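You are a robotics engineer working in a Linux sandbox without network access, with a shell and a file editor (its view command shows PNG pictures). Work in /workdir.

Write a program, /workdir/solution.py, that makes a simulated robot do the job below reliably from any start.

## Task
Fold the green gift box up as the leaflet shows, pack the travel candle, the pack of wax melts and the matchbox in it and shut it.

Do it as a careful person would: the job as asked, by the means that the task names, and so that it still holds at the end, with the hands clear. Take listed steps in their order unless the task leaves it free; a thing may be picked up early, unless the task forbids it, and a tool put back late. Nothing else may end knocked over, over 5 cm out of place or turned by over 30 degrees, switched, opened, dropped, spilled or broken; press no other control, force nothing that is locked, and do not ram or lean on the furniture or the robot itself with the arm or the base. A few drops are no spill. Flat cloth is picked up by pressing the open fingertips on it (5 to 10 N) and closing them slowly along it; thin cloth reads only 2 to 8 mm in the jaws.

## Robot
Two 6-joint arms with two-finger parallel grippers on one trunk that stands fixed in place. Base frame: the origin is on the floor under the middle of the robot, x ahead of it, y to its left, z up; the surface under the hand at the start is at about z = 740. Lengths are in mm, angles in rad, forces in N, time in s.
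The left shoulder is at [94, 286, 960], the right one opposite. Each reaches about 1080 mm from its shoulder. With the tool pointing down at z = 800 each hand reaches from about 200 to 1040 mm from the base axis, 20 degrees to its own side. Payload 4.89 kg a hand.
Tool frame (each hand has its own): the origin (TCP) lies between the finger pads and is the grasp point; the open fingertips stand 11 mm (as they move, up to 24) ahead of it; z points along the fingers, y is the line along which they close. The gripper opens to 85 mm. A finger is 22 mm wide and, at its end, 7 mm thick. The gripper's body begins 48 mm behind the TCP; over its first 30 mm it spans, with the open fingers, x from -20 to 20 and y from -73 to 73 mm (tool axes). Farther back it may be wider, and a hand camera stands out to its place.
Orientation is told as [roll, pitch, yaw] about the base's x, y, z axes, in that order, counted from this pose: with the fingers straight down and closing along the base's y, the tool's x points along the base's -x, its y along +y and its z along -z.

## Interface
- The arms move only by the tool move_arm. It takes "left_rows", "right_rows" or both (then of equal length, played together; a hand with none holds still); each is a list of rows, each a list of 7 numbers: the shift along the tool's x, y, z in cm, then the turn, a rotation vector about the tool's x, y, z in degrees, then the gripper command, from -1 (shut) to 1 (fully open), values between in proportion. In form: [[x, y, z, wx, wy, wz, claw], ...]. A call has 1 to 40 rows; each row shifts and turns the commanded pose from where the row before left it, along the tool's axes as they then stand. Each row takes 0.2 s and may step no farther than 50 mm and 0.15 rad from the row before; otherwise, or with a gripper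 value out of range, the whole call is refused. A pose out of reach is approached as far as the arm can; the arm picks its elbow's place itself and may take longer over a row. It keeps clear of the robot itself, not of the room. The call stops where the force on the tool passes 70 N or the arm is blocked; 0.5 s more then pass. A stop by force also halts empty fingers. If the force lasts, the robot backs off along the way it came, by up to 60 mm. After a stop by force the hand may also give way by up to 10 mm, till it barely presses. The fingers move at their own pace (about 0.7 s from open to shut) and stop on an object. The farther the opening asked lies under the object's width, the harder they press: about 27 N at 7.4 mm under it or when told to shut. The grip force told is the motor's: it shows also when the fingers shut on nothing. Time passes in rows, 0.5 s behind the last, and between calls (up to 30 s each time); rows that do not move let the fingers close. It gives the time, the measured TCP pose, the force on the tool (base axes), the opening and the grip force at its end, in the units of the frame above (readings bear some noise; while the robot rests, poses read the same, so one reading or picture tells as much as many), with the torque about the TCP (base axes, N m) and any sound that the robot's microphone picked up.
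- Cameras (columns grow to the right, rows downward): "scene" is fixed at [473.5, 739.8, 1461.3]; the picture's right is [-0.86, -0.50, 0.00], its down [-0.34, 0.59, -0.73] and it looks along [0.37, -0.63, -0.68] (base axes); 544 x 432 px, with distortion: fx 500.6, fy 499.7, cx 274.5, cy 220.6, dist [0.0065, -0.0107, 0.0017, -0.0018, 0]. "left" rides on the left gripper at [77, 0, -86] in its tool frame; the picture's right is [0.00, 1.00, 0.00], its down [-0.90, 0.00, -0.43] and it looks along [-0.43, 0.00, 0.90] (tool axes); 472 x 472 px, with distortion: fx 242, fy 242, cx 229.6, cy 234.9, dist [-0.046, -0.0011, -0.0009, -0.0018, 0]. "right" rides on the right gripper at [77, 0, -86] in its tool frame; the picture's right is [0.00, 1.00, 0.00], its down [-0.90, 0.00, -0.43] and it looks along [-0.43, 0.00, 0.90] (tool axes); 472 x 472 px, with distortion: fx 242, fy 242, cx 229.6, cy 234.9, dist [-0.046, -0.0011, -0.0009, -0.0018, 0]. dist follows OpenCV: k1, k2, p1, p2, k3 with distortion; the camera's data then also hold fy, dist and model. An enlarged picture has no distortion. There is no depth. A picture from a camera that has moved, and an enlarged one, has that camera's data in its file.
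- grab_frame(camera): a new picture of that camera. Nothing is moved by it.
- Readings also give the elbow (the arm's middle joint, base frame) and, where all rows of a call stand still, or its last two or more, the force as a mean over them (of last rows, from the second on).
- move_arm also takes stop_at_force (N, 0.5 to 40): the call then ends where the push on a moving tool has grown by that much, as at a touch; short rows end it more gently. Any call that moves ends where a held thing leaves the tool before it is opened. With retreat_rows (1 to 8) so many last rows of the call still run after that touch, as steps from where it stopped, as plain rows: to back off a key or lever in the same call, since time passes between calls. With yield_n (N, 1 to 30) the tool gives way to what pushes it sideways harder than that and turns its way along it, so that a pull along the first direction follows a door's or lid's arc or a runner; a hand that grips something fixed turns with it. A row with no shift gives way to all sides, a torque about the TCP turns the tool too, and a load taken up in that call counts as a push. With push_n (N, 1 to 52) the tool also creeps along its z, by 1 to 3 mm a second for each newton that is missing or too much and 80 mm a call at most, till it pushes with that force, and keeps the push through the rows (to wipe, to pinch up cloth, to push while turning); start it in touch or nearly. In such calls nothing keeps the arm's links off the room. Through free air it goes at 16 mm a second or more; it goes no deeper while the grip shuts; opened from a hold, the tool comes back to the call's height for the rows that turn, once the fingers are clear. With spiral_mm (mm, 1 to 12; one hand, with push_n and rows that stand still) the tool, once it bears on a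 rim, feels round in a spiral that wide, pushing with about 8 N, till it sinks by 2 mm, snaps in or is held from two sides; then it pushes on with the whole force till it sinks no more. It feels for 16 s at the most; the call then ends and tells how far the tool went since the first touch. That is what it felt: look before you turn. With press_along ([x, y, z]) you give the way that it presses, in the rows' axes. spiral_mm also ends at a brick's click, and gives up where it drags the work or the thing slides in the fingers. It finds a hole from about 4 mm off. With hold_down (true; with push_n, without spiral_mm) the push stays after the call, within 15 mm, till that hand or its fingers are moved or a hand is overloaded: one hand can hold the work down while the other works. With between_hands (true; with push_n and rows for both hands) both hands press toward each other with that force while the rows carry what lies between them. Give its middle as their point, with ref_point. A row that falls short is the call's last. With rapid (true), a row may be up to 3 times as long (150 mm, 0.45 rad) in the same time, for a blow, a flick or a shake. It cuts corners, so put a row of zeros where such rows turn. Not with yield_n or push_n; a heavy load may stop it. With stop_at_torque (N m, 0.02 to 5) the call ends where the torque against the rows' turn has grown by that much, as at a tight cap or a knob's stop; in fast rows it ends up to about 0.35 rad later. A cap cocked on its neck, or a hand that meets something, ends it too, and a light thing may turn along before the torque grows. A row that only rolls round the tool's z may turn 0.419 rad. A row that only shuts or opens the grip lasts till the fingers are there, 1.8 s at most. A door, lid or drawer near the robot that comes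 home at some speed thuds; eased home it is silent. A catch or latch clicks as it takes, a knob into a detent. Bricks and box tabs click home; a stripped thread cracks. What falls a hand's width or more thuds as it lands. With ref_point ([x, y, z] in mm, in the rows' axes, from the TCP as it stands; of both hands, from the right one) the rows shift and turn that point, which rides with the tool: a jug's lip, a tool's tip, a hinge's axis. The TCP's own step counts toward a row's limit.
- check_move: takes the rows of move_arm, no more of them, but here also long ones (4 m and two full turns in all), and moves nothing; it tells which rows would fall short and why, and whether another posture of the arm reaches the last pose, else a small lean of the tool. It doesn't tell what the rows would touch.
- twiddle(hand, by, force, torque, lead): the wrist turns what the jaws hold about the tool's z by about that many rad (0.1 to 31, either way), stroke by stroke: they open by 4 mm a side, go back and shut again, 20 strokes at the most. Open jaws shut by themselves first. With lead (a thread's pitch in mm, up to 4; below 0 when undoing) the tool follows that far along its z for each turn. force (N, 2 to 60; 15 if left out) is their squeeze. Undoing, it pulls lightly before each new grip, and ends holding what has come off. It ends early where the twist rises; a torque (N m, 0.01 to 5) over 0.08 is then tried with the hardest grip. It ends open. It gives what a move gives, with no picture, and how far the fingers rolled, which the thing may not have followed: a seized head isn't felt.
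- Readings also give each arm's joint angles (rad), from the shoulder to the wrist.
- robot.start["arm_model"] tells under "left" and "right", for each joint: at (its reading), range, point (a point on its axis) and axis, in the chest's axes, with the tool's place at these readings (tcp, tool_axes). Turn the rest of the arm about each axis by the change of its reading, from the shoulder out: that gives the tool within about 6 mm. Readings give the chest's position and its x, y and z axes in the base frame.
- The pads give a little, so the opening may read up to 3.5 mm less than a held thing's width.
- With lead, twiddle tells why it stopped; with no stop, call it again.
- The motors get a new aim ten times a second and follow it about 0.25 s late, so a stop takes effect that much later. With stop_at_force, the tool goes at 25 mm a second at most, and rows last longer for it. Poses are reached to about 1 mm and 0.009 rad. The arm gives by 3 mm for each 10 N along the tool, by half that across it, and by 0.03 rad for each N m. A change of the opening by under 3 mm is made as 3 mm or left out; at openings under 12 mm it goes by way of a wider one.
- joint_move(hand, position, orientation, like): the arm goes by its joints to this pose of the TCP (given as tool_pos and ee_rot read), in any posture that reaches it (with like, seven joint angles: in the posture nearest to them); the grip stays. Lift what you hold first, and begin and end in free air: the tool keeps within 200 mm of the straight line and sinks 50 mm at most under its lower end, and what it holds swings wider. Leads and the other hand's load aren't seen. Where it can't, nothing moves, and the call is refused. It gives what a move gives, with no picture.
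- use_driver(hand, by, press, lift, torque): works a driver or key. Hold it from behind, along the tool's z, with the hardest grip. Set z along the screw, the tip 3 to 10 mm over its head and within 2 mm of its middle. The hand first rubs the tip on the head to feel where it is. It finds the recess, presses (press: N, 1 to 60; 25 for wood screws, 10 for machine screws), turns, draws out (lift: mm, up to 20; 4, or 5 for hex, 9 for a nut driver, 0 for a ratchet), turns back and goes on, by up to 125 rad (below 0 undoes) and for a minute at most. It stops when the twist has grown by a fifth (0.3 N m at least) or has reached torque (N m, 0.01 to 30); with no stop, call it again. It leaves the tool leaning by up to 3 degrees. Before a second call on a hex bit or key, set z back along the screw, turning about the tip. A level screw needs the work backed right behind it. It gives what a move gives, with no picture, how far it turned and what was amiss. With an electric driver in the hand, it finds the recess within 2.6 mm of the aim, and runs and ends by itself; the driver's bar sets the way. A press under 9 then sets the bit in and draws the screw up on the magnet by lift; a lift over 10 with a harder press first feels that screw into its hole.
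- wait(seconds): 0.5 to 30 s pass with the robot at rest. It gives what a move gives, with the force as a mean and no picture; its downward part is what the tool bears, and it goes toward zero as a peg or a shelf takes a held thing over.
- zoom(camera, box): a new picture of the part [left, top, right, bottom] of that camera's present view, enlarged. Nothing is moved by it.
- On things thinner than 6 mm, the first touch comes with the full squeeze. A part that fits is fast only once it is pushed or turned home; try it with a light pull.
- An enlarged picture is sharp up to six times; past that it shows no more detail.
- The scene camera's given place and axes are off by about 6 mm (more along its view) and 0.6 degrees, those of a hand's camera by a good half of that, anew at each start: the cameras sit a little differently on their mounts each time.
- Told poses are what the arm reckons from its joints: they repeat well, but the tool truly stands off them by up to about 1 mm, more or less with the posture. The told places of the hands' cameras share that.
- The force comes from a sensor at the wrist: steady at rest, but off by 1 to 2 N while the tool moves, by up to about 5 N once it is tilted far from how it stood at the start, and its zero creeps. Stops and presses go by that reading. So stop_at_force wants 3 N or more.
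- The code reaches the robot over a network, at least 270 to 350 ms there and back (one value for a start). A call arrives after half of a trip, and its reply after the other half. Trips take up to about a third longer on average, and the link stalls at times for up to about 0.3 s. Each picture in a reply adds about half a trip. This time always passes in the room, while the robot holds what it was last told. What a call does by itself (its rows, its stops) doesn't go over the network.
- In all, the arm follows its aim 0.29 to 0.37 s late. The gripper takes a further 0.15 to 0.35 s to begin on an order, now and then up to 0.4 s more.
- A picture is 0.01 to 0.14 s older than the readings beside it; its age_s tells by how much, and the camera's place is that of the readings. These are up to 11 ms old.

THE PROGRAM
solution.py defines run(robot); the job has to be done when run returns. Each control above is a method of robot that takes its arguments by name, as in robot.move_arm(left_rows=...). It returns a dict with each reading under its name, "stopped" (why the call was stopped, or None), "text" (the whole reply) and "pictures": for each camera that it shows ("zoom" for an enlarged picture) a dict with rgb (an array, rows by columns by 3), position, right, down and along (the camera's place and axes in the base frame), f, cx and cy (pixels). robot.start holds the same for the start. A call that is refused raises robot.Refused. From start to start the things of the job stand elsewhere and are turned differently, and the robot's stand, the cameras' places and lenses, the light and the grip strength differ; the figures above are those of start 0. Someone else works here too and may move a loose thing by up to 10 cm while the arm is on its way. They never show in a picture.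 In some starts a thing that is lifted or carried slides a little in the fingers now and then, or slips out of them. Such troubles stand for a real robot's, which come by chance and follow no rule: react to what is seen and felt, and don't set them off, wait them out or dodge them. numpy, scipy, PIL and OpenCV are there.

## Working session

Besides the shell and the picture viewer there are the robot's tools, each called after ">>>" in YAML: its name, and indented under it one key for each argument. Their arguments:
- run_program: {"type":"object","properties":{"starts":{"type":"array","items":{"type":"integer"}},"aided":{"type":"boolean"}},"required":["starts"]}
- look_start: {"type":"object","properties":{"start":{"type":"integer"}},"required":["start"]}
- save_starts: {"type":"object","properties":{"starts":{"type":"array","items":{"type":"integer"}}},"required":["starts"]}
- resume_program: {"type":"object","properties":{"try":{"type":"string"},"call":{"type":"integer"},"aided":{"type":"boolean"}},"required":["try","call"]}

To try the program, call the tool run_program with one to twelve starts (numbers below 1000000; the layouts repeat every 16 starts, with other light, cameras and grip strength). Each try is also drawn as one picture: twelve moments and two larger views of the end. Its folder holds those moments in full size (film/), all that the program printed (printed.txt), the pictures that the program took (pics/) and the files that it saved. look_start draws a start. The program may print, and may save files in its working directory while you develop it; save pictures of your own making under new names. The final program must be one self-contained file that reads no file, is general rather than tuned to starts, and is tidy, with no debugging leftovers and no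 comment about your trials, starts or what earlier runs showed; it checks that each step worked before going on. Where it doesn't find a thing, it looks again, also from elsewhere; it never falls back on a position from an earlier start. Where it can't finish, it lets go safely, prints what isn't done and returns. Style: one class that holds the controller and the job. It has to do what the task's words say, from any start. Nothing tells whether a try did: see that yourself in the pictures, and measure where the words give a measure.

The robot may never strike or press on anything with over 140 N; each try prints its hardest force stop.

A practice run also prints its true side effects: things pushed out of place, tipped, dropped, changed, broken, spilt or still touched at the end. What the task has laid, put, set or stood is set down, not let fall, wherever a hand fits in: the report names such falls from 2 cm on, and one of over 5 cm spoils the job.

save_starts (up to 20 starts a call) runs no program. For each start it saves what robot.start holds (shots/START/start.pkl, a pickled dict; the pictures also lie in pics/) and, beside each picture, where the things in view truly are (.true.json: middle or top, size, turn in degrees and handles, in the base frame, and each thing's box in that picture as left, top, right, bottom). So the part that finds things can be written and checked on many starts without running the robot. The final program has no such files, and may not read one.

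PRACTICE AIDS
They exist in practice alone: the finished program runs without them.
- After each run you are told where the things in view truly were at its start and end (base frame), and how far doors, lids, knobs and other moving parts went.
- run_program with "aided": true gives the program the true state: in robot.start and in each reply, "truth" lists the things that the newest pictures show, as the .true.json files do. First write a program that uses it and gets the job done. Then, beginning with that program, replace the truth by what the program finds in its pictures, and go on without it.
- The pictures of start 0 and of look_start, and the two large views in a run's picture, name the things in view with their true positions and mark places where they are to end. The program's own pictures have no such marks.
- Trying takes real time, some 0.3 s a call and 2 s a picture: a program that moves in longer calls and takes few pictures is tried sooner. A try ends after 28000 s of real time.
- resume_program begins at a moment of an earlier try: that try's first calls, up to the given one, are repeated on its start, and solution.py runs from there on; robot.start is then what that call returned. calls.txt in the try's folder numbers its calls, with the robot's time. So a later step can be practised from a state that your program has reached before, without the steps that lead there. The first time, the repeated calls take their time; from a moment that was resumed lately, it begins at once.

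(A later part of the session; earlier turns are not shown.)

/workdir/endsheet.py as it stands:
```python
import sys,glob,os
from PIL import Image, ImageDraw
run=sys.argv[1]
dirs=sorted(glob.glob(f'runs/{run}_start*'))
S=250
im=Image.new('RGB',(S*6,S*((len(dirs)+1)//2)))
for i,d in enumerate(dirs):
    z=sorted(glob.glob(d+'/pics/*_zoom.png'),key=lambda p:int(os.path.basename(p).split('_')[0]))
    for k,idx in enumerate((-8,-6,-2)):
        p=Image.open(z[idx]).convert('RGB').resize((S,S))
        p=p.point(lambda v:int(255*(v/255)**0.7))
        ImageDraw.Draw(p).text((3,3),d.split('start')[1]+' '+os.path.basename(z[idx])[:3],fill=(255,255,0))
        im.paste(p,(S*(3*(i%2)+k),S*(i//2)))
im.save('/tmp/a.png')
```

```bash
cd /workdir; cp solution.py good_073.py; python3 endsheet.py 073; cat runs/073_start*/printed.txt | sort | uniq -c
```

```text
     12 The box is folded, packed and shut.
```

View /tmp/a.png

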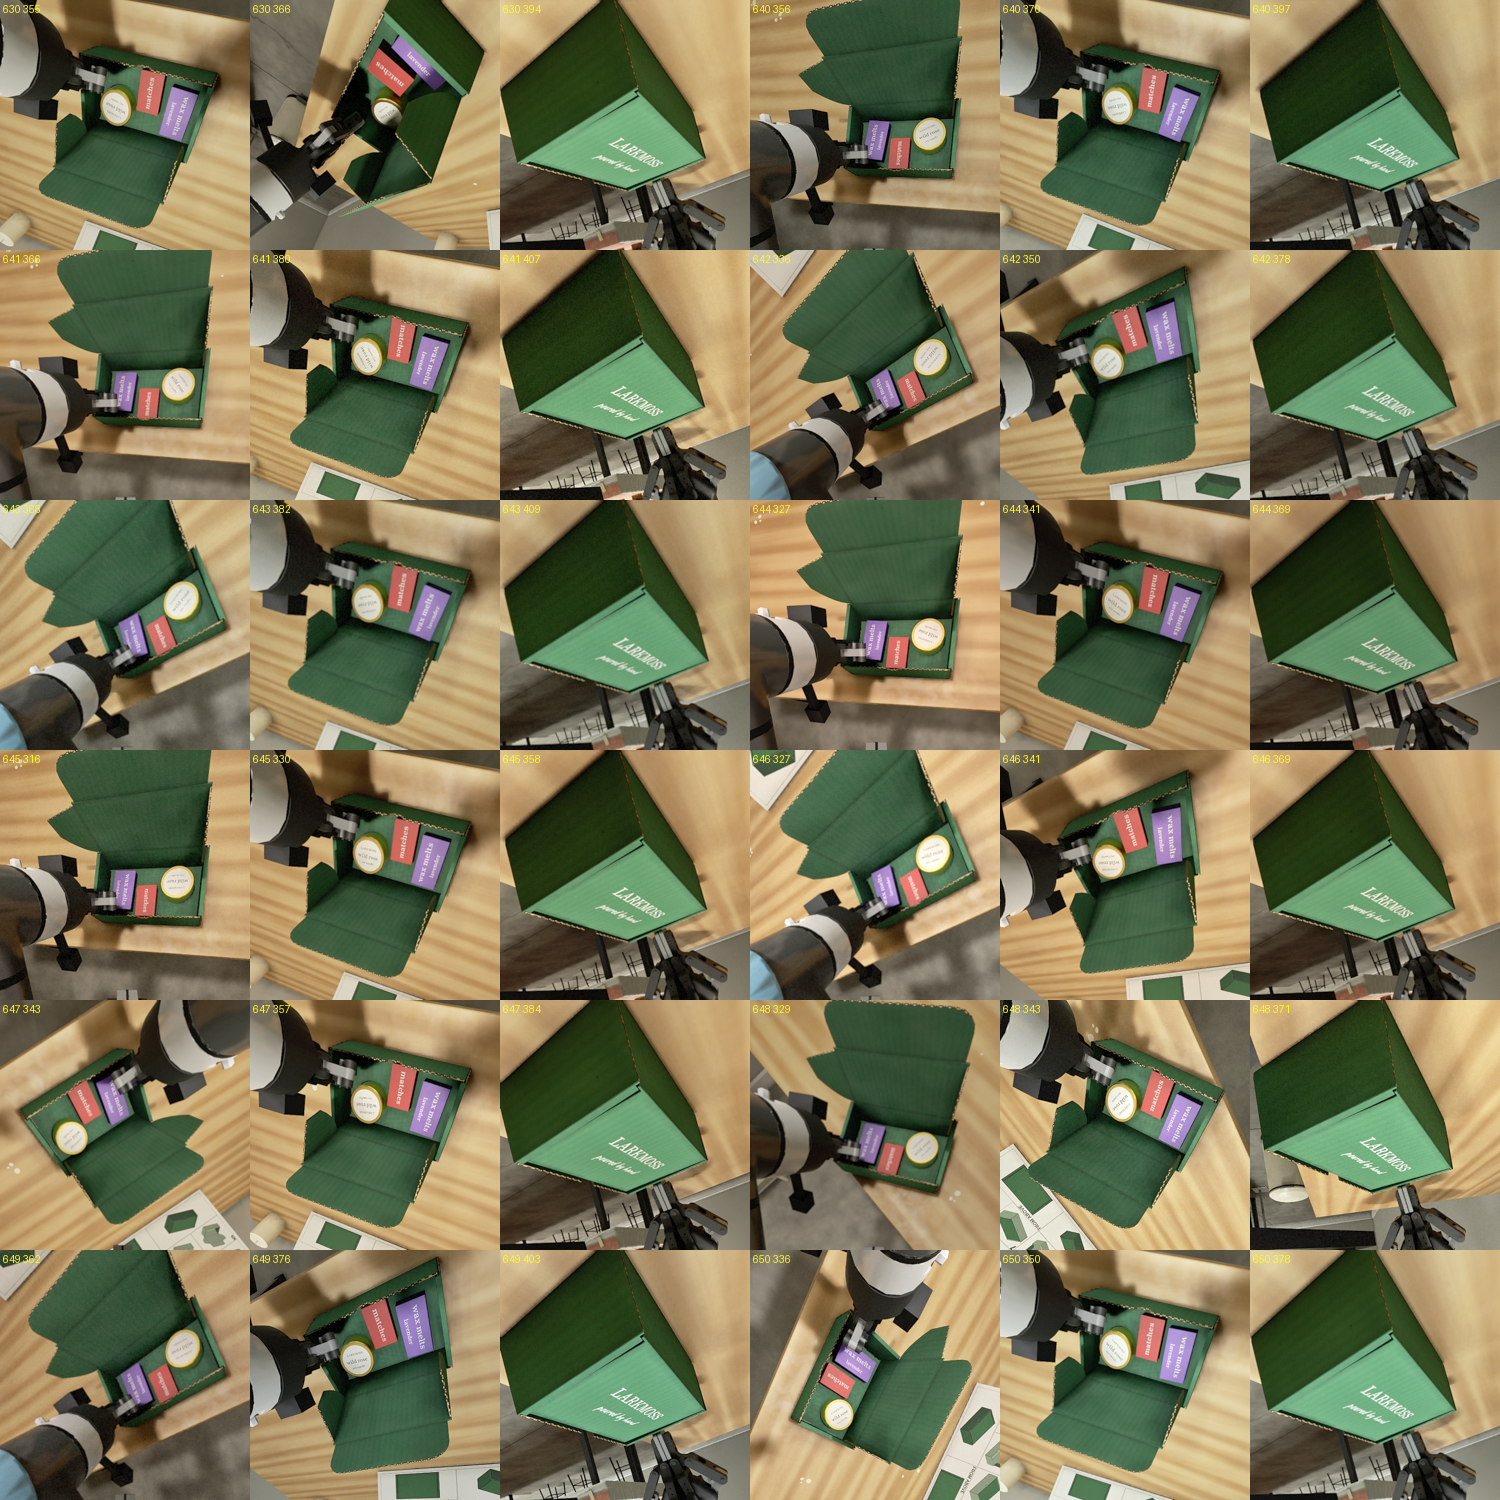

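>>> run_program:
  starts: [651,652,653,654,655,656,657,659,662,669,670,671]

```text
start 651: the program ran to its end; ended at 945 s after 331 calls; force stops 0; side effects: none; picture: runs/074_start651/film.png
truly, at the start (base frame, mm): green gift box middle [748.0, 208.0, 741.0], turned -73.0 degrees; travel candle middle [841.0, 484.0, 753.0], turned 104.0 degrees; green gift box inside top [751.0, 209.0, 742.0], turned -73.0 degrees; pack of wax melts middle [722.0, -182.0, 749.0], turned -71.0 degrees; matchbox middle [910.0, -59.0, 748.0], turned -24.0 degrees; green gift box left inner wall middle [692.0, 384.0, 741.0], turned to 0.0 degrees (shut 90.0, open 0.0); green gift box right front ear middle [703.0, 76.0, 741.0], turned to -0.0 degrees (shut 90.0, open 0.0); green gift box left front ear middle [636.0, 290.0, 741.0], turned to -0.0 degrees (shut 90.0, open 0.0); green gift box left wall top middle [702.0, 354.0, 741.0], turned to 0.0 degrees (shut 90.0, open 0.0); green gift box left outer wall middle [711.0, 323.0, 741.0], turned to -0.0 degrees (shut 90.0, open 0.0); green gift box right inner wall middle [803.0, 31.0, 741.0], turned to 0.0 degrees (shut 90.0, open 0.0); green gift box right wall top middle [794.0, 62.0, 741.0], turned to 0.0 degrees (shut 90.0, open 0.0); green gift box right outer wall middle [784.0, 92.0, 741.0], turned to -0.0 degrees (shut 90.0, open 0.0); green gift box left back ear middle [792.0, 339.0, 741.0], turned to 0.0 degrees (shut 90.0, open 0.0); green gift box front wall middle [668.0, 183.0, 741.0], turned to 0.0 degrees (shut 90.0, open 0.0)
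truly, at the end (base frame, mm): green gift box middle [695.0, 193.0, 741.0], turned -90.0 degrees; travel candle middle [710.0, 145.0, 755.0], turned 95.0 degrees; green gift box inside top [699.0, 193.0, 742.0], turned -90.0 degrees; matchbox middle [680.0, 196.0, 750.0], turned 0.0 degrees; green gift box left wall top middle [695.0, 282.0, 801.0], turned to 88.7 degrees (shut 90.0, open 0.0); green gift box left lid wing middle [695.0, 274.0, 777.0], turned to 92.6 degrees (shut 90.0, open 0.0); green gift box left back ear middle [725.0, 281.0, 769.0], turned to 89.5 degrees (shut 90.0, open 0.0); green gift box left outer wall middle [695.0, 284.0, 771.0], turned to 89.6 degrees (shut 90.0, open 0.0); green gift box left inner wall middle [695.0, 279.0, 772.0], turned to 91.4 degrees (shut 90.0, open 0.0); green gift box left front ear middle [665.0, 282.0, 770.0], turned to 89.5 degrees (shut 90.0, open 0.0); green gift box lid middle [695.0, 193.0, 799.0], turned to 91.0 degrees (shut 90.0, open 0.0); green gift box back wall middle [748.0, 193.0, 771.0], turned to 91.2 degrees (shut 90.0, open 0.0); green gift box tuck flap middle [643.0, 193.0, 770.0], turned to 88.6 degrees (shut 90.0, open 0.0); green gift box front wall middle [641.0, 193.0, 771.0], turned to 89.2 degrees (shut 90.0, open 0.0); green gift box right wall top middle [694.0, 104.0, 801.0], turned to 89.2 degrees (shut 90.0, open 0.0); green gift box right front ear middle [664.0, 105.0, 770.0], turned to 89.7 degrees (shut 90.0, open 0.0)
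truly, parts that move: green gift box left inner wall turns from 90 (shut) to 0 (open) degrees: 0 at the start, 0 to 106.2 on the way, 91.4 at the end; green gift box right front ear turns from 90 (shut) to 0 (open) degrees: -0 at the start, -5.1 to 155.9 on the way, 89.7 at the end; green gift box left front ear turns from 90 (shut) to 0 (open) degrees: -0 at the start, -1.3 to 154.1 on the way, 89.5 at the end; green gift box left wall top turns from 90 (shut) to 0 (open) degrees: 0 at the start, 0 to 101.8 on the way, 88.7 at the end; green gift box left outer wall turns from 90 (shut) to 0 (open) degrees: -0 at the start, -2.4 to 90.4 on the way, 89.6 at the end; green gift box right inner wall turns from 90 (shut) to 0 (open) degrees: 0 at the start, 0 to 105.7 on the way, 91 at the end; green gift box right wall top turns from 90 (shut) to 0 (open) degrees: 0 at the start, 0 to 102.7 on the way, 89.2 at the end; green gift box right outer wall turns from 90 (shut) to 0 (open) degrees: -0 at the start, -0.5 to 90.5 on the way, 89.6 at the end
The box is folded, packed and shut.

start 652: the program ran to its end; ended at 887 s after 303 calls; force stops 0; side effects: none; picture: runs/074_start652/film.png
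truly, at the start (base frame, mm): green gift box middle [721.0, 20.0, 741.0], turned -88.0 degrees; travel candle middle [937.0, 387.0, 753.0], turned 25.0 degrees; green gift box inside top [725.0, 21.0, 742.0], turned -88.0 degrees; pack of wax melts middle [914.0, -263.0, 749.0], turned -16.0 degrees; matchbox middle [844.0, -174.0, 748.0], turned 133.0 degrees; green gift box left inner wall middle [715.0, 205.0, 741.0], turned to 0.0 degrees (shut 90.0, open 0.0); green gift box left wall top middle [716.0, 174.0, 741.0], turned to 0.0 degrees (shut 90.0, open 0.0); green gift box left front ear middle [635.0, 130.0, 741.0], turned to -0.0 degrees (shut 90.0, open 0.0); green gift box right inner wall middle [727.0, -165.0, 741.0], turned to 0.0 degrees (shut 90.0, open 0.0); green gift box left outer wall middle [717.0, 141.0, 741.0], turned to -0.0 degrees (shut 90.0, open 0.0); green gift box right wall top middle [726.0, -133.0, 741.0], turned to 0.0 degrees (shut 90.0, open 0.0); green gift box right outer wall middle [725.0, -100.0, 741.0], turned to -0.0 degrees (shut 90.0, open 0.0); green gift box right front ear middle [643.0, -94.0, 741.0], turned to -0.0 degrees (shut 90.0, open 0.0); green gift box left back ear middle [799.0, 135.0, 741.0], turned to 0.0 degrees (shut 90.0, open 0.0); green gift box right back ear middle [806.0, -89.0, 741.0], turned to 0.0 degrees (shut 90.0, open 0.0); green gift box front wall middle [638.0, 18.0, 741.0], turned to 0.0 degrees (shut 90.0, open 0.0)
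truly, at the end (base frame, mm): green gift box middle [697.0, 54.0, 741.0], turned -91.0 degrees; travel candle middle [712.0, 7.0, 755.0], turned 22.0 degrees; green gift box inside top [701.0, 54.0, 742.0], turned -91.0 degrees; matchbox middle [683.0, 58.0, 750.0], turned 178.0 degrees; green gift box left wall top middle [699.0, 143.0, 801.0], turned to 88.8 degrees (shut 90.0, open 0.0); green gift box left lid wing middle [699.0, 136.0, 777.0], turned to 90.9 degrees (shut 90.0, open 0.0); green gift box left back ear middle [729.0, 142.0, 769.0], turned to 89.5 degrees (shut 90.0, open 0.0); green gift box left outer wall middle [699.0, 145.0, 771.0], turned to 89.6 degrees (shut 90.0, open 0.0); green gift box left inner wall middle [699.0, 141.0, 772.0], turned to 91.3 degrees (shut 90.0, open 0.0); green gift box left front ear middle [669.0, 144.0, 770.0], turned to 89.5 degrees (shut 90.0, open 0.0); green gift box lid middle [697.0, 54.0, 799.0], turned to 91.0 degrees (shut 90.0, open 0.0); green gift box back wall middle [750.0, 53.0, 771.0], turned to 91.1 degrees (shut 90.0, open 0.0); green gift box tuck flap middle [645.0, 55.0, 770.0], turned to 88.6 degrees (shut 90.0, open 0.0); green gift box front wall middle [643.0, 55.0, 771.0], turned to 89.3 degrees (shut 90.0, open 0.0); green gift box right wall top middle [695.0, -34.0, 801.0], turned to 88.9 degrees (shut 90.0, open 0.0); green gift box right front ear middle [665.0, -34.0, 770.0], turned to 89.8 degrees (shut 90.0, open 0.0)
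truly, parts that move: green gift box left inner wall turns from 90 (shut) to 0 (open) degrees: 0 at the start, 0 to 101.7 on the way, 91.3 at the end; green gift box left wall top turns from 90 (shut) to 0 (open) degrees: 0 at the start, 0 to 101.9 on the way, 88.8 at the end; green gift box left front ear turns from 90 (shut) to 0 (open) degrees: -0 at the start, -4.3 to 155.7 on the way, 89.5 at the end; green gift box right inner wall turns from 90 (shut) to 0 (open) degrees: 0 at the start, 0 to 105 on the way, 91.4 at the end; green gift box left outer wall turns from 90 (shut) to 0 (open) degrees: -0 at the start, -0.4 to 90.5 on the way, 89.6 at the end; green gift box right wall top turns from 90 (shut) to 0 (open) degrees: 0 at the start, 0 to 101.4 on the way, 88.9 at the end; green gift box right outer wall turns from 90 (shut) to 0 (open) degrees: -0 at the start, -0.5 to 90.5 on the way, 89.6 at the end; green gift box right front ear turns from 90 (shut) to 0 (open) degrees: -0 at the start, -1.3 to 153.8 on the way, 89.8 at the end
The box is folded, packed and shut.

start 653: the program ran to its end; ended at 234 s after 102 calls; force stops 0; side effects: gift box front is still touched; picture: runs/074_start653/film.png
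truly, at the start (base frame, mm): green gift box middle [639.0, -489.0, 741.0], turned -83.0 degrees; travel candle middle [901.0, -233.0, 753.0], turned 76.0 degrees; green gift box inside top [643.0, -489.0, 742.0], turned -83.0 degrees; pack of wax melts middle [407.0, -792.0, 749.0], turned -95.0 degrees; matchbox middle [459.0, -533.0, 748.0], turned 36.0 degrees; green gift box front wall middle [556.0, -499.0, 741.0], turned to 0.0 degrees (shut 90.0, open 0.0); green gift box left front ear middle [544.0, -388.0, 741.0], turned to -0.0 degrees (shut 90.0, open 0.0); green gift box right front ear middle [570.0, -610.0, 741.0], turned to -0.0 degrees (shut 90.0, open 0.0); green gift box left inner wall middle [617.0, -306.0, 741.0], turned to 0.0 degrees (shut 90.0, open 0.0); green gift box left outer wall middle [625.0, -369.0, 741.0], turned to -0.0 degrees (shut 90.0, open 0.0); green gift box left wall top middle [621.0, -337.0, 741.0], turned to 0.0 degrees (shut 90.0, open 0.0); green gift box right outer wall middle [653.0, -610.0, 741.0], turned to -0.0 degrees (shut 90.0, open 0.0); green gift box right wall top middle [657.0, -642.0, 741.0], turned to 0.0 degrees (shut 90.0, open 0.0); green gift box right inner wall middle [660.0, -673.0, 741.0], turned to 0.0 degrees (shut 90.0, open 0.0); green gift box back wall middle [722.0, -480.0, 741.0], turned to -0.0 degrees (shut 90.0, open 0.0); green gift box left back ear middle [707.0, -369.0, 741.0], turned to 0.0 degrees (shut 90.0, open 0.0)
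truly, at the end (base frame, mm): green gift box middle [589.0, -288.0, 742.0], turned -101.0 degrees; travel candle middle [925.0, -172.0, 753.0], turned 76.0 degrees; green gift box inside top [593.0, -289.0, 743.0], turned -101.0 degrees; pack of wax melts middle [407.0, -792.0, 749.0], turned -95.0 degrees; matchbox middle [328.0, -601.0, 748.0], turned 37.0 degrees; green gift box front wall middle [511.0, -273.0, 758.0], turned to 27.8 degrees (shut 90.0, open 0.0); green gift box right front ear middle [490.0, -383.0, 757.0], turned to 0.0 degrees (shut 90.0, open 0.0); green gift box right outer wall middle [565.0, -407.0, 742.0], turned to 0.3 degrees (shut 90.0, open 0.0); green gift box right wall top middle [558.0, -439.0, 743.0], turned to 0.0 degrees (shut 90.0, open 0.0); green gift box left front ear middle [534.0, -163.0, 757.0], turned to -0.0 degrees (shut 90.0, open 0.0); green gift box right inner wall middle [552.0, -470.0, 743.0], turned to -0.0 degrees (shut 90.0, open 0.0); green gift box back wall middle [671.0, -305.0, 741.0], turned to 0.8 degrees (shut 90.0, open 0.0); green gift box right back ear middle [647.0, -414.0, 741.0], turned to 0.3 degrees (shut 90.0, open 0.0); green gift box left outer wall middle [612.0, -170.0, 742.0], turned to -0.0 degrees (shut 90.0, open 0.0); green gift box left wall top middle [619.0, -138.0, 742.0], turned to -0.0 degrees (shut 90.0, open 0.0); green gift box left back ear middle [691.0, -195.0, 741.0], turned to 0.0 degrees (shut 90.0, open 0.0)
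truly, parts that move: green gift box front wall turns from 90 (shut) to 0 (open) degrees: 0 at the start, 0 to 50 on the way, 27.8 at the end; green gift box left front ear turns from 90 (shut) to 0 (open) degrees: -0 at the start, -0 to -0 on the way, -0 at the end; green gift box right front ear turns from 90 (shut) to 0 (open) degrees: -0 at the start, -0 to -0 on the way, 0 at the end; green gift box left inner wall turns from 90 (shut) to 0 (open) degrees: 0 at the start, 0 to 0 on the way, 0 at the end; green gift box left outer wall turns from 90 (shut) to 0 (open) degrees: -0 at the start, -0 to -0 on the way, -0 at the end; green gift box left wall top turns from 90 (shut) to 0 (open) degrees: 0 at the start, 0 to 0 on the way, -0 at the end; green gift box right outer wall turns from 90 (shut) to 0 (open) degrees: -0 at the start, -0 to 0.3 on the way, 0.3 at the end; green gift box right wall top turns from 90 (shut) to 0 (open) degrees: 0 at the start, 0 to 0 on the way, 0 at the end
Stopped, as the left hand cannot reach its work. Not done: raise the front and back walls; fold the ears in; raise the side walls and roll the inner walls in; lock the side walls; pack the things; fold the lid's wings; fold the tuck flap; shut the lid.

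start 654: the program ran to its end; ended at 968 s after 338 calls; force stops 0; side effects: none; picture: runs/074_start654/film.png
truly, at the start (base frame, mm): green gift box middle [760.0, -353.0, 741.0], turned -86.0 degrees; travel candle middle [986.0, -86.0, 753.0], turned -27.0 degrees; green gift box inside top [764.0, -353.0, 742.0], turned -86.0 degrees; pack of wax melts middle [638.0, -646.0, 749.0], turned -127.0 degrees; matchbox middle [565.0, -361.0, 748.0], turned 120.0 degrees; green gift box left inner wall middle [747.0, -168.0, 741.0], turned to 0.0 degrees (shut 90.0, open 0.0); green gift box right front ear middle [686.0, -470.0, 741.0], turned to -0.0 degrees (shut 90.0, open 0.0); green gift box front wall middle [677.0, -359.0, 741.0], turned to 0.0 degrees (shut 90.0, open 0.0); green gift box left front ear middle [670.0, -247.0, 741.0], turned to -0.0 degrees (shut 90.0, open 0.0); green gift box left wall top middle [749.0, -200.0, 741.0], turned to 0.0 degrees (shut 90.0, open 0.0); green gift box left outer wall middle [751.0, -232.0, 741.0], turned to -0.0 degrees (shut 90.0, open 0.0); green gift box right outer wall middle [768.0, -474.0, 741.0], turned to -0.0 degrees (shut 90.0, open 0.0); green gift box right wall top middle [770.0, -506.0, 741.0], turned to 0.0 degrees (shut 90.0, open 0.0); green gift box right inner wall middle [773.0, -538.0, 741.0], turned to 0.0 degrees (shut 90.0, open 0.0); green gift box left back ear middle [833.0, -236.0, 741.0], turned to 0.0 degrees (shut 90.0, open 0.0)
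truly, at the end (base frame, mm): green gift box middle [560.0, -396.0, 741.0], turned -100.0 degrees; travel candle middle [567.0, -443.0, 755.0], turned -41.0 degrees; green gift box inside top [564.0, -396.0, 742.0], turned -100.0 degrees; matchbox middle [546.0, -387.0, 750.0], turned 169.0 degrees; green gift box right wall top middle [544.0, -483.0, 801.0], turned to 88.7 degrees (shut 90.0, open 0.0); green gift box right back ear middle [573.0, -488.0, 769.0], turned to 89.5 degrees (shut 90.0, open 0.0); green gift box right lid wing middle [545.0, -477.0, 777.0], turned to 90.3 degrees (shut 90.0, open 0.0); green gift box right outer wall middle [544.0, -485.0, 771.0], turned to 89.6 degrees (shut 90.0, open 0.0); green gift box right inner wall middle [545.0, -481.0, 772.0], turned to 91.3 degrees (shut 90.0, open 0.0); green gift box right front ear middle [515.0, -478.0, 770.0], turned to 89.5 degrees (shut 90.0, open 0.0); green gift box lid middle [560.0, -396.0, 799.0], turned to 91.1 degrees (shut 90.0, open 0.0); green gift box back wall middle [612.0, -405.0, 771.0], turned to 91.0 degrees (shut 90.0, open 0.0); green gift box left wall top middle [575.0, -308.0, 801.0], turned to 88.9 degrees (shut 90.0, open 0.0); green gift box front wall middle [507.0, -386.0, 771.0], turned to 89.4 degrees (shut 90.0, open 0.0); green gift box left outer wall middle [576.0, -306.0, 771.0], turned to 89.6 degrees (shut 90.0, open 0.0); green gift box left lid wing middle [574.0, -315.0, 777.0], turned to 90.4 degrees (shut 90.0, open 0.0)
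truly, parts that move: green gift box left inner wall turns from 90 (shut) to 0 (open) degrees: 0 at the start, 0 to 106.1 on the way, 91.4 at the end; green gift box right front ear turns from 90 (shut) to 0 (open) degrees: -0 at the start, -4.8 to 155.7 on the way, 89.5 at the end; green gift box front wall turns from 90 (shut) to 0 (open) degrees: 0 at the start, -16.1 to 142 on the way, 89.4 at the end; green gift box left front ear turns from 90 (shut) to 0 (open) degrees: -0 at the start, -1.3 to 155.3 on the way, 89.9 at the end; green gift box left wall top turns from 90 (shut) to 0 (open) degrees: 0 at the start, 0 to 101.6 on the way, 88.9 at the end; green gift box left outer wall turns from 90 (shut) to 0 (open) degrees: -0 at the start, -0 to 90.6 on the way, 89.6 at the end; green gift box right outer wall turns from 90 (shut) to 0 (open) degrees: -0 at the start, -0.5 to 90.5 on the way, 89.6 at the end; green gift box right wall top turns from 90 (shut) to 0 (open) degrees: 0 at the start, 0 to 102.7 on the way, 88.7 at the end
The box is folded, packed and shut.

start 655: the program ran to its end; ended at 927 s after 324 calls; force stops 0; side effects: none; picture: runs/074_start655/film.png
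truly, at the start (base frame, mm): green gift box middle [755.0, 193.0, 741.0], turned -33.0 degrees; travel candle middle [685.0, 551.0, 753.0], turned 175.0 degrees; green gift box inside top [758.0, 196.0, 742.0], turned -33.0 degrees; pack of wax melts middle [877.0, -54.0, 749.0], turned -110.0 degrees; matchbox middle [779.0, -209.0, 748.0], turned -56.0 degrees; green gift box left back ear middle [706.0, 322.0, 741.0], turned to 0.0 degrees (shut 90.0, open 0.0); green gift box left inner wall middle [600.0, 293.0, 741.0], turned to -0.0 degrees (shut 90.0, open 0.0); green gift box left wall top middle [626.0, 276.0, 741.0], turned to -0.0 degrees (shut 90.0, open 0.0); green gift box left lid wing middle [757.0, 390.0, 741.0], turned to 0.0 degrees (shut 90.0, open 0.0); green gift box left outer wall middle [654.0, 258.0, 741.0], turned to -0.0 degrees (shut 90.0, open 0.0); green gift box left front ear middle [617.0, 184.0, 741.0], turned to -0.0 degrees (shut 90.0, open 0.0); green gift box back wall middle [801.0, 263.0, 741.0], turned to -0.0 degrees (shut 90.0, open 0.0); green gift box lid middle [845.0, 332.0, 741.0], turned to -0.0 degrees (shut 90.0, open 0.0); green gift box tuck flap middle [888.0, 399.0, 741.0], turned to -0.0 degrees (shut 90.0, open 0.0); green gift box front wall middle [711.0, 123.0, 741.0], turned to 0.0 degrees (shut 90.0, open 0.0)
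truly, at the end (base frame, mm): green gift box middle [697.0, 198.0, 741.0], turned -90.0 degrees; travel candle middle [713.0, 150.0, 755.0], turned 137.0 degrees; green gift box inside top [701.0, 198.0, 742.0], turned -90.0 degrees; pack of wax melts middle [705.0, 248.0, 751.0], turned 176.0 degrees; green gift box left wall top middle [697.0, 287.0, 801.0], turned to 89.6 degrees (shut 90.0, open 0.0); green gift box left lid wing middle [696.0, 280.0, 777.0], turned to 93.2 degrees (shut 90.0, open 0.0); green gift box left back ear middle [726.0, 287.0, 769.0], turned to 89.5 degrees (shut 90.0, open 0.0); green gift box left outer wall middle [697.0, 289.0, 771.0], turned to 89.6 degrees (shut 90.0, open 0.0); green gift box left inner wall middle [697.0, 285.0, 772.0], turned to 90.5 degrees (shut 90.0, open 0.0); green gift box left front ear middle [666.0, 287.0, 770.0], turned to 89.5 degrees (shut 90.0, open 0.0); green gift box lid middle [697.0, 198.0, 799.0], turned to 90.9 degrees (shut 90.0, open 0.0); green gift box back wall middle [750.0, 198.0, 771.0], turned to 91.1 degrees (shut 90.0, open 0.0); green gift box tuck flap middle [645.0, 198.0, 770.0], turned to 88.6 degrees (shut 90.0, open 0.0); green gift box front wall middle [643.0, 198.0, 771.0], turned to 89.2 degrees (shut 90.0, open 0.0); green gift box right wall top middle [697.0, 110.0, 801.0], turned to 89.3 degrees (shut 90.0, open 0.0); green gift box right front ear middle [666.0, 110.0, 770.0], turned to 89.7 degrees (shut 90.0, open 0.0)
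truly, parts that move: green gift box left back ear turns from 90 (shut) to 0 (open) degrees: 0 at the start, 0 to 161 on the way, 89.5 at the end; green gift box left inner wall turns from 90 (shut) to 0 (open) degrees: -0 at the start, -0 to 107 on the way, 90.5 at the end; green gift box left wall top turns from 90 (shut) to 0 (open) degrees: -0 at the start, -0 to 101.9 on the way, 89.6 at the end; green gift box left lid wing turns from 90 (shut) to 0 (open) degrees: 0 at the start, 0 to 157 on the way, 93.2 at the end; green gift box left outer wall turns from 90 (shut) to 0 (open) degrees: -0 at the start, -1.4 to 90.5 on the way, 89.6 at the end; green gift box left front ear turns from 90 (shut) to 0 (open) degrees: -0 at the start, -1.3 to 154.6 on the way, 89.5 at the end; green gift box back wall turns from 90 (shut) to 0 (open) degrees: -0 at the start, -0.6 to 138.9 on the way, 91.1 at the end; green gift box lid turns from 90 (shut) to 0 (open) degrees: -0 at the start, -16.2 to 91 on the way, 90.9 at the end
The box is folded, packed and shut.

start 656: the program ran to its end; ended at 916 s after 319 calls; force stops 0; side effects: none; picture: runs/074_start656/film.png
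truly, at the start (base frame, mm): green gift box middle [723.0, 197.0, 741.0], turned -80.0 degrees; travel candle middle [932.0, 410.0, 753.0], turned -36.0 degrees; green gift box inside top [727.0, 198.0, 742.0], turned -80.0 degrees; pack of wax melts middle [807.0, -87.0, 749.0], turned -152.0 degrees; matchbox middle [899.0, -40.0, 748.0], turned -161.0 degrees; green gift box left front ear middle [624.0, 293.0, 741.0], turned to -0.0 degrees (shut 90.0, open 0.0); green gift box front wall middle [641.0, 183.0, 741.0], turned to 0.0 degrees (shut 90.0, open 0.0); green gift box left outer wall middle [703.0, 316.0, 741.0], turned to -0.0 degrees (shut 90.0, open 0.0); green gift box left wall top middle [697.0, 348.0, 741.0], turned to 0.0 degrees (shut 90.0, open 0.0); green gift box left inner wall middle [692.0, 379.0, 741.0], turned to 0.0 degrees (shut 90.0, open 0.0); green gift box right inner wall middle [754.0, 14.0, 741.0], turned to 0.0 degrees (shut 90.0, open 0.0); green gift box right wall top middle [749.0, 46.0, 741.0], turned to 0.0 degrees (shut 90.0, open 0.0); green gift box right front ear middle [661.0, 73.0, 741.0], turned to -0.0 degrees (shut 90.0, open 0.0); green gift box left back ear middle [785.0, 321.0, 741.0], turned to 0.0 degrees (shut 90.0, open 0.0); green gift box right outer wall middle [743.0, 78.0, 741.0], turned to -0.0 degrees (shut 90.0, open 0.0); green gift box back wall middle [805.0, 211.0, 741.0], turned to -0.0 degrees (shut 90.0, open 0.0)
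truly, at the end (base frame, mm): green gift box middle [701.0, 193.0, 741.0], turned -90.0 degrees; travel candle middle [718.0, 143.0, 755.0], turned -41.0 degrees; green gift box inside top [705.0, 193.0, 742.0], turned -90.0 degrees; pack of wax melts middle [706.0, 247.0, 751.0], turned -175.0 degrees; matchbox middle [695.0, 196.0, 750.0], turned 179.0 degrees; green gift box left wall top middle [702.0, 282.0, 801.0], turned to 88.9 degrees (shut 90.0, open 0.0); green gift box left lid wing middle [701.0, 275.0, 777.0], turned to 92.2 degrees (shut 90.0, open 0.0); green gift box left back ear middle [731.0, 281.0, 769.0], turned to 89.5 degrees (shut 90.0, open 0.0); green gift box left outer wall middle [702.0, 284.0, 771.0], turned to 89.6 degrees (shut 90.0, open 0.0); green gift box left inner wall middle [702.0, 279.0, 772.0], turned to 91.1 degrees (shut 90.0, open 0.0); green gift box left front ear middle [671.0, 282.0, 770.0], turned to 89.5 degrees (shut 90.0, open 0.0); green gift box lid middle [701.0, 193.0, 799.0], turned to 91.1 degrees (shut 90.0, open 0.0); green gift box right wall top middle [701.0, 104.0, 801.0], turned to 89.1 degrees (shut 90.0, open 0.0); green gift box back wall middle [754.0, 193.0, 771.0], turned to 91.0 degrees (shut 90.0, open 0.0); green gift box right front ear middle [671.0, 105.0, 770.0], turned to 89.9 degrees (shut 90.0, open 0.0); green gift box right outer wall middle [701.0, 102.0, 771.0], turned to 89.6 degrees (shut 90.0, open 0.0)
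truly, parts that move: green gift box left front ear turns from 90 (shut) to 0 (open) degrees: -0 at the start, -1.3 to 154.8 on the way, 89.5 at the end; green gift box front wall turns from 90 (shut) to 0 (open) degrees: 0 at the start, -15 to 141.8 on the way, 89.4 at the end; green gift box left outer wall turns from 90 (shut) to 0 (open) degrees: -0 at the start, -0.6 to 90.5 on the way, 89.6 at the end; green gift box left wall top turns from 90 (shut) to 0 (open) degrees: 0 at the start, 0 to 100.2 on the way, 88.9 at the end; green gift box left inner wall turns from 90 (shut) to 0 (open) degrees: 0 at the start, 0 to 101.5 on the way, 91.1 at the end; green gift box right inner wall turns from 90 (shut) to 0 (open) degrees: 0 at the start, 0 to 106.8 on the way, 91.2 at the end; green gift box right wall top turns from 90 (shut) to 0 (open) degrees: 0 at the start, 0 to 102.5 on the way, 89.1 at the end; green gift box right front ear turns from 90 (shut) to 0 (open) degrees: -0 at the start, -4.6 to 156.9 on the way, 89.9 at the end
The box is folded, packed and shut.

start 657: the program ran to its end; ended at 936 s after 336 calls; force stops 0; side effects: none; picture: runs/074_start657/film.png
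truly, at the start (base frame, mm): green gift box middle [770.0, 216.0, 741.0], turned -126.0 degrees; travel candle middle [971.0, 507.0, 753.0], turned -139.0 degrees; green gift box inside top [773.0, 214.0, 742.0], turned -126.0 degrees; pack of wax melts middle [872.0, 20.0, 751.0], turned 9.0 degrees; matchbox middle [940.0, -135.0, 748.0], turned -56.0 degrees; green gift box front wall middle [703.0, 265.0, 741.0], turned to 0.0 degrees (shut 90.0, open 0.0); green gift box left front ear middle [770.0, 355.0, 741.0], turned to -0.0 degrees (shut 90.0, open 0.0); green gift box right front ear middle [638.0, 174.0, 741.0], turned to 0.0 degrees (shut 90.0, open 0.0); green gift box right inner wall middle [661.0, 67.0, 741.0], turned to -0.0 degrees (shut 90.0, open 0.0); green gift box right wall top middle [680.0, 92.0, 741.0], turned to -0.0 degrees (shut 90.0, open 0.0); green gift box left outer wall middle [841.0, 314.0, 741.0], turned to -0.0 degrees (shut 90.0, open 0.0); green gift box left wall top middle [860.0, 340.0, 741.0], turned to -0.0 degrees (shut 90.0, open 0.0); green gift box left inner wall middle [879.0, 366.0, 741.0], turned to -0.0 degrees (shut 90.0, open 0.0); green gift box right outer wall middle [699.0, 119.0, 741.0], turned to 0.0 degrees (shut 90.0, open 0.0); green gift box right back ear middle [770.0, 78.0, 741.0], turned to 0.0 degrees (shut 90.0, open 0.0); green gift box back wall middle [838.0, 167.0, 741.0], turned to -0.0 degrees (shut 90.0, open 0.0)
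truly, at the end (base frame, mm): green gift box middle [699.0, 216.0, 741.0], turned -91.0 degrees; travel candle middle [715.0, 170.0, 755.0], turned -140.0 degrees; green gift box inside top [703.0, 216.0, 742.0], turned -91.0 degrees; pack of wax melts middle [705.0, 268.0, 751.0], turned -4.0 degrees; matchbox middle [687.0, 221.0, 750.0], turned -2.0 degrees; green gift box left wall top middle [700.0, 305.0, 801.0], turned to 88.9 degrees (shut 90.0, open 0.0); green gift box left lid wing middle [700.0, 298.0, 777.0], turned to 91.1 degrees (shut 90.0, open 0.0); green gift box left back ear middle [730.0, 304.0, 769.0], turned to 89.5 degrees (shut 90.0, open 0.0); green gift box left outer wall middle [700.0, 307.0, 771.0], turned to 89.6 degrees (shut 90.0, open 0.0); green gift box left inner wall middle [700.0, 302.0, 772.0], turned to 91.1 degrees (shut 90.0, open 0.0); green gift box left front ear middle [670.0, 305.0, 770.0], turned to 89.5 degrees (shut 90.0, open 0.0); green gift box lid middle [699.0, 216.0, 799.0], turned to 91.1 degrees (shut 90.0, open 0.0); green gift box back wall middle [752.0, 215.0, 771.0], turned to 91.0 degrees (shut 90.0, open 0.0); green gift box right wall top middle [697.0, 127.0, 801.0], turned to 89.2 degrees (shut 90.0, open 0.0); green gift box tuck flap middle [647.0, 217.0, 770.0], turned to 88.4 degrees (shut 90.0, open 0.0); green gift box front wall middle [645.0, 217.0, 771.0], turned to 89.3 degrees (shut 90.0, open 0.0)
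truly, parts that move: green gift box front wall turns from 90 (shut) to 0 (open) degrees: 0 at the start, -15.1 to 141.6 on the way, 89.3 at the end; green gift box left front ear turns from 90 (shut) to 0 (open) degrees: -0 at the start, -1.3 to 155.2 on the way, 89.5 at the end; green gift box right front ear turns from 90 (shut) to 0 (open) degrees: 0 at the start, -4.4 to 156.7 on the way, 89.9 at the end; green gift box right inner wall turns from 90 (shut) to 0 (open) degrees: -0 at the start, -0 to 99.5 on the way, 91 at the end; green gift box right wall top turns from 90 (shut) to 0 (open) degrees: -0 at the start, -0 to 101.5 on the way, 89.2 at the end; green gift box left outer wall turns from 90 (shut) to 0 (open) degrees: -0 at the start, -1.3 to 90.6 on the way, 89.6 at the end; green gift box left wall top turns from 90 (shut) to 0 (open) degrees: -0 at the start, -0 to 99.8 on the way, 88.9 at the end; green gift box left inner wall turns from 90 (shut) to 0 (open) degrees: -0 at the start, -0 to 96.9 on the way, 91.1 at the end
The box is folded, packed and shut.

start 659: the program ran to its end; ended at 1026 s after 351 calls; force stops 0; side effects: none; picture: runs/074_start659/film.png
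truly, at the start (base frame, mm): green gift box middle [780.0, 157.0, 741.0], turned 42.0 degrees; travel candle middle [991.0, 484.0, 753.0], turned -35.0 degrees; green gift box inside top [777.0, 160.0, 742.0], turned 42.0 degrees; pack of wax melts middle [1047.0, -182.0, 749.0], turned 122.0 degrees; matchbox middle [910.0, -184.0, 748.0], turned 138.0 degrees; green gift box left lid wing middle [590.0, 212.0, 741.0], turned to -0.0 degrees (shut 90.0, open 0.0); green gift box tuck flap middle [617.0, 340.0, 741.0], turned to -0.0 degrees (shut 90.0, open 0.0); green gift box left back ear middle [642.0, 144.0, 741.0], turned to 0.0 degrees (shut 90.0, open 0.0); green gift box lid middle [670.0, 281.0, 741.0], turned to -0.0 degrees (shut 90.0, open 0.0); green gift box back wall middle [724.0, 219.0, 741.0], turned to -0.0 degrees (shut 90.0, open 0.0); green gift box left inner wall middle [641.0, 34.0, 741.0], turned to 0.0 degrees (shut 90.0, open 0.0); green gift box left wall top middle [665.0, 55.0, 741.0], turned to -0.0 degrees (shut 90.0, open 0.0); green gift box left outer wall middle [689.0, 76.0, 741.0], turned to -0.0 degrees (shut 90.0, open 0.0); green gift box left front ear middle [750.0, 21.0, 741.0], turned to -0.0 degrees (shut 90.0, open 0.0); green gift box right lid wing middle [747.0, 351.0, 741.0], turned to 0.0 degrees (shut 90.0, open 0.0); green gift box right back ear middle [809.0, 292.0, 741.0], turned to 0.0 degrees (shut 90.0, open 0.0)
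truly, at the end (base frame, mm): green gift box middle [749.0, 150.0, 741.0], turned -90.0 degrees; travel candle middle [764.0, 102.0, 755.0], turned -41.0 degrees; green gift box inside top [753.0, 150.0, 742.0], turned -90.0 degrees; matchbox middle [736.0, 154.0, 750.0], turned 179.0 degrees; green gift box left wall top middle [750.0, 239.0, 801.0], turned to 88.5 degrees (shut 90.0, open 0.0); green gift box left lid wing middle [750.0, 232.0, 777.0], turned to 91.6 degrees (shut 90.0, open 0.0); green gift box left back ear middle [779.0, 238.0, 769.0], turned to 89.5 degrees (shut 90.0, open 0.0); green gift box left outer wall middle [750.0, 241.0, 771.0], turned to 89.6 degrees (shut 90.0, open 0.0); green gift box left inner wall middle [750.0, 236.0, 772.0], turned to 91.6 degrees (shut 90.0, open 0.0); green gift box lid middle [750.0, 150.0, 799.0], turned to 91.0 degrees (shut 90.0, open 0.0); green gift box back wall middle [802.0, 150.0, 771.0], turned to 91.0 degrees (shut 90.0, open 0.0); green gift box right wall top middle [749.0, 61.0, 801.0], turned to 88.6 degrees (shut 90.0, open 0.0); green gift box tuck flap middle [698.0, 150.0, 770.0], turned to 88.5 degrees (shut 90.0, open 0.0); green gift box front wall middle [696.0, 150.0, 771.0], turned to 89.4 degrees (shut 90.0, open 0.0); green gift box right front ear middle [719.0, 61.0, 770.0], turned to 89.5 degrees (shut 90.0, open 0.0); green gift box right outer wall middle [749.0, 59.0, 771.0], turned to 89.6 degrees (shut 90.0, open 0.0)
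truly, parts that move: green gift box left lid wing turns from 90 (shut) to 0 (open) degrees: -0 at the start, -0 to 155.6 on the way, 91.6 at the end; green gift box tuck flap turns from 90 (shut) to 0 (open) degrees: -0 at the start, -0.1 to 120.4 on the way, 88.5 at the end; green gift box left back ear turns from 90 (shut) to 0 (open) degrees: 0 at the start, -0.1 to 161.2 on the way, 89.5 at the end; green gift box lid turns from 90 (shut) to 0 (open) degrees: -0 at the start, -26.9 to 91.1 on the way, 91 at the end; green gift box back wall turns from 90 (shut) to 0 (open) degrees: -0 at the start, -1.1 to 138.2 on the way, 91 at the end; green gift box left inner wall turns from 90 (shut) to 0 (open) degrees: 0 at the start, 0 to 105.9 on the way, 91.6 at the end; green gift box left wall top turns from 90 (shut) to 0 (open) degrees: -0 at the start, -0 to 102.4 on the way, 88.5 at the end; green gift box left outer wall turns from 90 (shut) to 0 (open) degrees: -0 at the start, -0.6 to 90.5 on the way, 89.6 at the end
The box is folded, packed and shut.

start 662: the program ran to its end; ended at 945 s after 332 calls; force stops 0; side effects: none; picture: runs/074_start662/film.png
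truly, at the start (base frame, mm): green gift box middle [744.0, 217.0, 741.0], turned -105.0 degrees; travel candle middle [986.0, 442.0, 753.0], turned -69.0 degrees; green gift box inside top [748.0, 216.0, 742.0], turned -105.0 degrees; pack of wax melts middle [1007.0, -22.0, 749.0], turned 54.0 degrees; matchbox middle [962.0, -208.0, 748.0], turned 145.0 degrees; green gift box front wall middle [664.0, 238.0, 741.0], turned to 0.0 degrees (shut 90.0, open 0.0); green gift box left front ear middle [693.0, 346.0, 741.0], turned to -0.0 degrees (shut 90.0, open 0.0); green gift box right front ear middle [637.0, 129.0, 741.0], turned to -0.0 degrees (shut 90.0, open 0.0); green gift box right inner wall middle [698.0, 38.0, 741.0], turned to 0.0 degrees (shut 90.0, open 0.0); green gift box left outer wall middle [775.0, 334.0, 741.0], turned to -0.0 degrees (shut 90.0, open 0.0); green gift box left wall top middle [783.0, 365.0, 741.0], turned to 0.0 degrees (shut 90.0, open 0.0); green gift box right wall top middle [706.0, 69.0, 741.0], turned to 0.0 degrees (shut 90.0, open 0.0); green gift box left inner wall middle [791.0, 396.0, 741.0], turned to 0.0 degrees (shut 90.0, open 0.0); green gift box right outer wall middle [714.0, 100.0, 741.0], turned to -0.0 degrees (shut 90.0, open 0.0); green gift box left back ear middle [852.0, 305.0, 741.0], turned to 0.0 degrees (shut 90.0, open 0.0); green gift box back wall middle [825.0, 196.0, 741.0], turned to -0.0 degrees (shut 90.0, open 0.0)
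truly, at the end (base frame, mm): green gift box middle [738.0, 167.0, 741.0], turned -90.0 degrees; travel candle middle [754.0, 120.0, 755.0], turned -77.0 degrees; green gift box left wall top middle [738.0, 256.0, 801.0], turned to 88.8 degrees (shut 90.0, open 0.0); green gift box left lid wing middle [738.0, 249.0, 777.0], turned to 91.8 degrees (shut 90.0, open 0.0); green gift box left back ear middle [768.0, 256.0, 769.0], turned to 89.5 degrees (shut 90.0, open 0.0); green gift box left outer wall middle [738.0, 258.0, 771.0], turned to 89.6 degrees (shut 90.0, open 0.0); green gift box left inner wall middle [738.0, 253.0, 772.0], turned to 91.3 degrees (shut 90.0, open 0.0); green gift box left front ear middle [708.0, 256.0, 770.0], turned to 89.5 degrees (shut 90.0, open 0.0); green gift box lid middle [738.0, 167.0, 799.0], turned to 91.1 degrees (shut 90.0, open 0.0); green gift box back wall middle [791.0, 167.0, 771.0], turned to 91.0 degrees (shut 90.0, open 0.0); green gift box right wall top middle [738.0, 78.0, 801.0], turned to 88.7 degrees (shut 90.0, open 0.0); green gift box tuck flap middle [686.0, 167.0, 770.0], turned to 88.5 degrees (shut 90.0, open 0.0); green gift box front wall middle [684.0, 167.0, 771.0], turned to 89.4 degrees (shut 90.0, open 0.0); green gift box right front ear middle [708.0, 78.0, 770.0], turned to 89.7 degrees (shut 90.0, open 0.0); green gift box right outer wall middle [738.0, 76.0, 771.0], turned to 89.6 degrees (shut 90.0, open 0.0); green gift box right lid wing middle [738.0, 85.0, 777.0], turned to 91.3 degrees (shut 90.0, open 0.0)
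truly, parts that move: green gift box front wall turns from 90 (shut) to 0 (open) degrees: 0 at the start, -16.7 to 141.5 on the way, 89.4 at the end; green gift box left front ear turns from 90 (shut) to 0 (open) degrees: -0 at the start, -1.3 to 154.8 on the way, 89.5 at the end; green gift box right front ear turns from 90 (shut) to 0 (open) degrees: -0 at the start, -4.3 to 157.4 on the way, 89.7 at the end; green gift box right inner wall turns from 90 (shut) to 0 (open) degrees: 0 at the start, 0 to 105.6 on the way, 91.6 at the end; green gift box left outer wall turns from 90 (shut) to 0 (open) degrees: -0 at the start, -0.5 to 90.4 on the way, 89.6 at the end; green gift box left wall top turns from 90 (shut) to 0 (open) degrees: 0 at the start, 0 to 101.3 on the way, 88.8 at the end; green gift box right wall top turns from 90 (shut) to 0 (open) degrees: 0 at the start, 0 to 101.7 on the way, 88.7 at the end; green gift box left inner wall turns from 90 (shut) to 0 (open) degrees: 0 at the start, 0 to 95.9 on the way, 91.3 at the end
The box is folded, packed and shut.

start 669: the program ran to its end; ended at 993 s after 347 calls; force stops 0; side effects: none; picture: runs/074_start669/film.png
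truly, at the start (base frame, mm): green gift box middle [639.0, -489.0, 741.0], turned -83.0 degrees; travel candle middle [901.0, -233.0, 753.0], turned 76.0 degrees; green gift box inside top [643.0, -489.0, 742.0], turned -83.0 degrees; pack of wax melts middle [407.0, -792.0, 749.0], turned -95.0 degrees; matchbox middle [459.0, -533.0, 748.0], turned 36.0 degrees; green gift box front wall middle [556.0, -499.0, 741.0], turned to 0.0 degrees (shut 90.0, open 0.0); green gift box left front ear middle [544.0, -388.0, 741.0], turned to -0.0 degrees (shut 90.0, open 0.0); green gift box right front ear middle [570.0, -610.0, 741.0], turned to -0.0 degrees (shut 90.0, open 0.0); green gift box left outer wall middle [625.0, -369.0, 741.0], turned to -0.0 degrees (shut 90.0, open 0.0); green gift box left inner wall middle [617.0, -306.0, 741.0], turned to 0.0 degrees (shut 90.0, open 0.0); green gift box left wall top middle [621.0, -337.0, 741.0], turned to 0.0 degrees (shut 90.0, open 0.0); green gift box right outer wall middle [653.0, -610.0, 741.0], turned to -0.0 degrees (shut 90.0, open 0.0); green gift box right wall top middle [657.0, -642.0, 741.0], turned to 0.0 degrees (shut 90.0, open 0.0); green gift box back wall middle [722.0, -480.0, 741.0], turned to -0.0 degrees (shut 90.0, open 0.0); green gift box left back ear middle [707.0, -369.0, 741.0], turned to 0.0 degrees (shut 90.0, open 0.0); green gift box right inner wall middle [660.0, -673.0, 741.0], turned to 0.0 degrees (shut 90.0, open 0.0)
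truly, at the end (base frame, mm): green gift box middle [596.0, -369.0, 741.0], turned -99.0 degrees; travel candle middle [603.0, -417.0, 755.0], turned 151.0 degrees; green gift box inside top [600.0, -369.0, 742.0], turned -99.0 degrees; green gift box right wall top middle [582.0, -456.0, 801.0], turned to 89.1 degrees (shut 90.0, open 0.0); green gift box right back ear middle [611.0, -461.0, 769.0], turned to 89.5 degrees (shut 90.0, open 0.0); green gift box right lid wing middle [582.0, -450.0, 777.0], turned to 90.8 degrees (shut 90.0, open 0.0); green gift box right outer wall middle [581.0, -459.0, 771.0], turned to 89.6 degrees (shut 90.0, open 0.0); green gift box right inner wall middle [582.0, -454.0, 772.0], turned to 90.9 degrees (shut 90.0, open 0.0); green gift box right front ear middle [552.0, -451.0, 770.0], turned to 89.5 degrees (shut 90.0, open 0.0); green gift box left wall top middle [610.0, -281.0, 801.0], turned to 88.8 degrees (shut 90.0, open 0.0); green gift box lid middle [596.0, -369.0, 799.0], turned to 91.0 degrees (shut 90.0, open 0.0); green gift box back wall middle [648.0, -377.0, 771.0], turned to 91.0 degrees (shut 90.0, open 0.0); green gift box left front ear middle [580.0, -277.0, 770.0], turned to 89.9 degrees (shut 90.0, open 0.0); green gift box left outer wall middle [611.0, -279.0, 771.0], turned to 89.6 degrees (shut 90.0, open 0.0); green gift box left lid wing middle [609.0, -288.0, 777.0], turned to 91.4 degrees (shut 90.0, open 0.0); green gift box left inner wall middle [610.0, -284.0, 772.0], turned to 91.5 degrees (shut 90.0, open 0.0)
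truly, parts that move: green gift box front wall turns from 90 (shut) to 0 (open) degrees: 0 at the start, -15.8 to 141.4 on the way, 89.4 at the end; green gift box left front ear turns from 90 (shut) to 0 (open) degrees: -0 at the start, -1.3 to 155.7 on the way, 89.9 at the end; green gift box right front ear turns from 90 (shut) to 0 (open) degrees: -0 at the start, -4.2 to 155.7 on the way, 89.5 at the end; green gift box left outer wall turns from 90 (shut) to 0 (open) degrees: -0 at the start, -0 to 90.7 on the way, 89.6 at the end; green gift box left inner wall turns from 90 (shut) to 0 (open) degrees: 0 at the start, 0 to 99.8 on the way, 91.5 at the end; green gift box left wall top turns from 90 (shut) to 0 (open) degrees: 0 at the start, 0 to 95 on the way, 88.8 at the end; green gift box right outer wall turns from 90 (shut) to 0 (open) degrees: -0 at the start, -0.5 to 90.4 on the way, 89.6 at the end; green gift box right wall top turns from 90 (shut) to 0 (open) degrees: 0 at the start, 0 to 102.4 on the way, 89.1 at the end
The box is folded, packed and shut.

start 670: the program ran to its end; ended at 1064 s after 373 calls; force stops 0; side effects: none; picture: runs/074_start670/film.png
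truly, at the start (base frame, mm): green gift box middle [760.0, -353.0, 741.0], turned -86.0 degrees; travel candle middle [986.0, -86.0, 753.0], turned -27.0 degrees; green gift box inside top [764.0, -353.0, 742.0], turned -86.0 degrees; pack of wax melts middle [638.0, -646.0, 749.0], turned -127.0 degrees; matchbox middle [565.0, -361.0, 748.0], turned 120.0 degrees; green gift box left inner wall middle [747.0, -168.0, 741.0], turned to 0.0 degrees (shut 90.0, open 0.0); green gift box left front ear middle [670.0, -247.0, 741.0], turned to -0.0 degrees (shut 90.0, open 0.0); green gift box left wall top middle [749.0, -200.0, 741.0], turned to 0.0 degrees (shut 90.0, open 0.0); green gift box left outer wall middle [751.0, -232.0, 741.0], turned to -0.0 degrees (shut 90.0, open 0.0); green gift box right front ear middle [686.0, -470.0, 741.0], turned to -0.0 degrees (shut 90.0, open 0.0); green gift box front wall middle [677.0, -359.0, 741.0], turned to 0.0 degrees (shut 90.0, open 0.0); green gift box left back ear middle [833.0, -236.0, 741.0], turned to 0.0 degrees (shut 90.0, open 0.0); green gift box right outer wall middle [768.0, -474.0, 741.0], turned to -0.0 degrees (shut 90.0, open 0.0)
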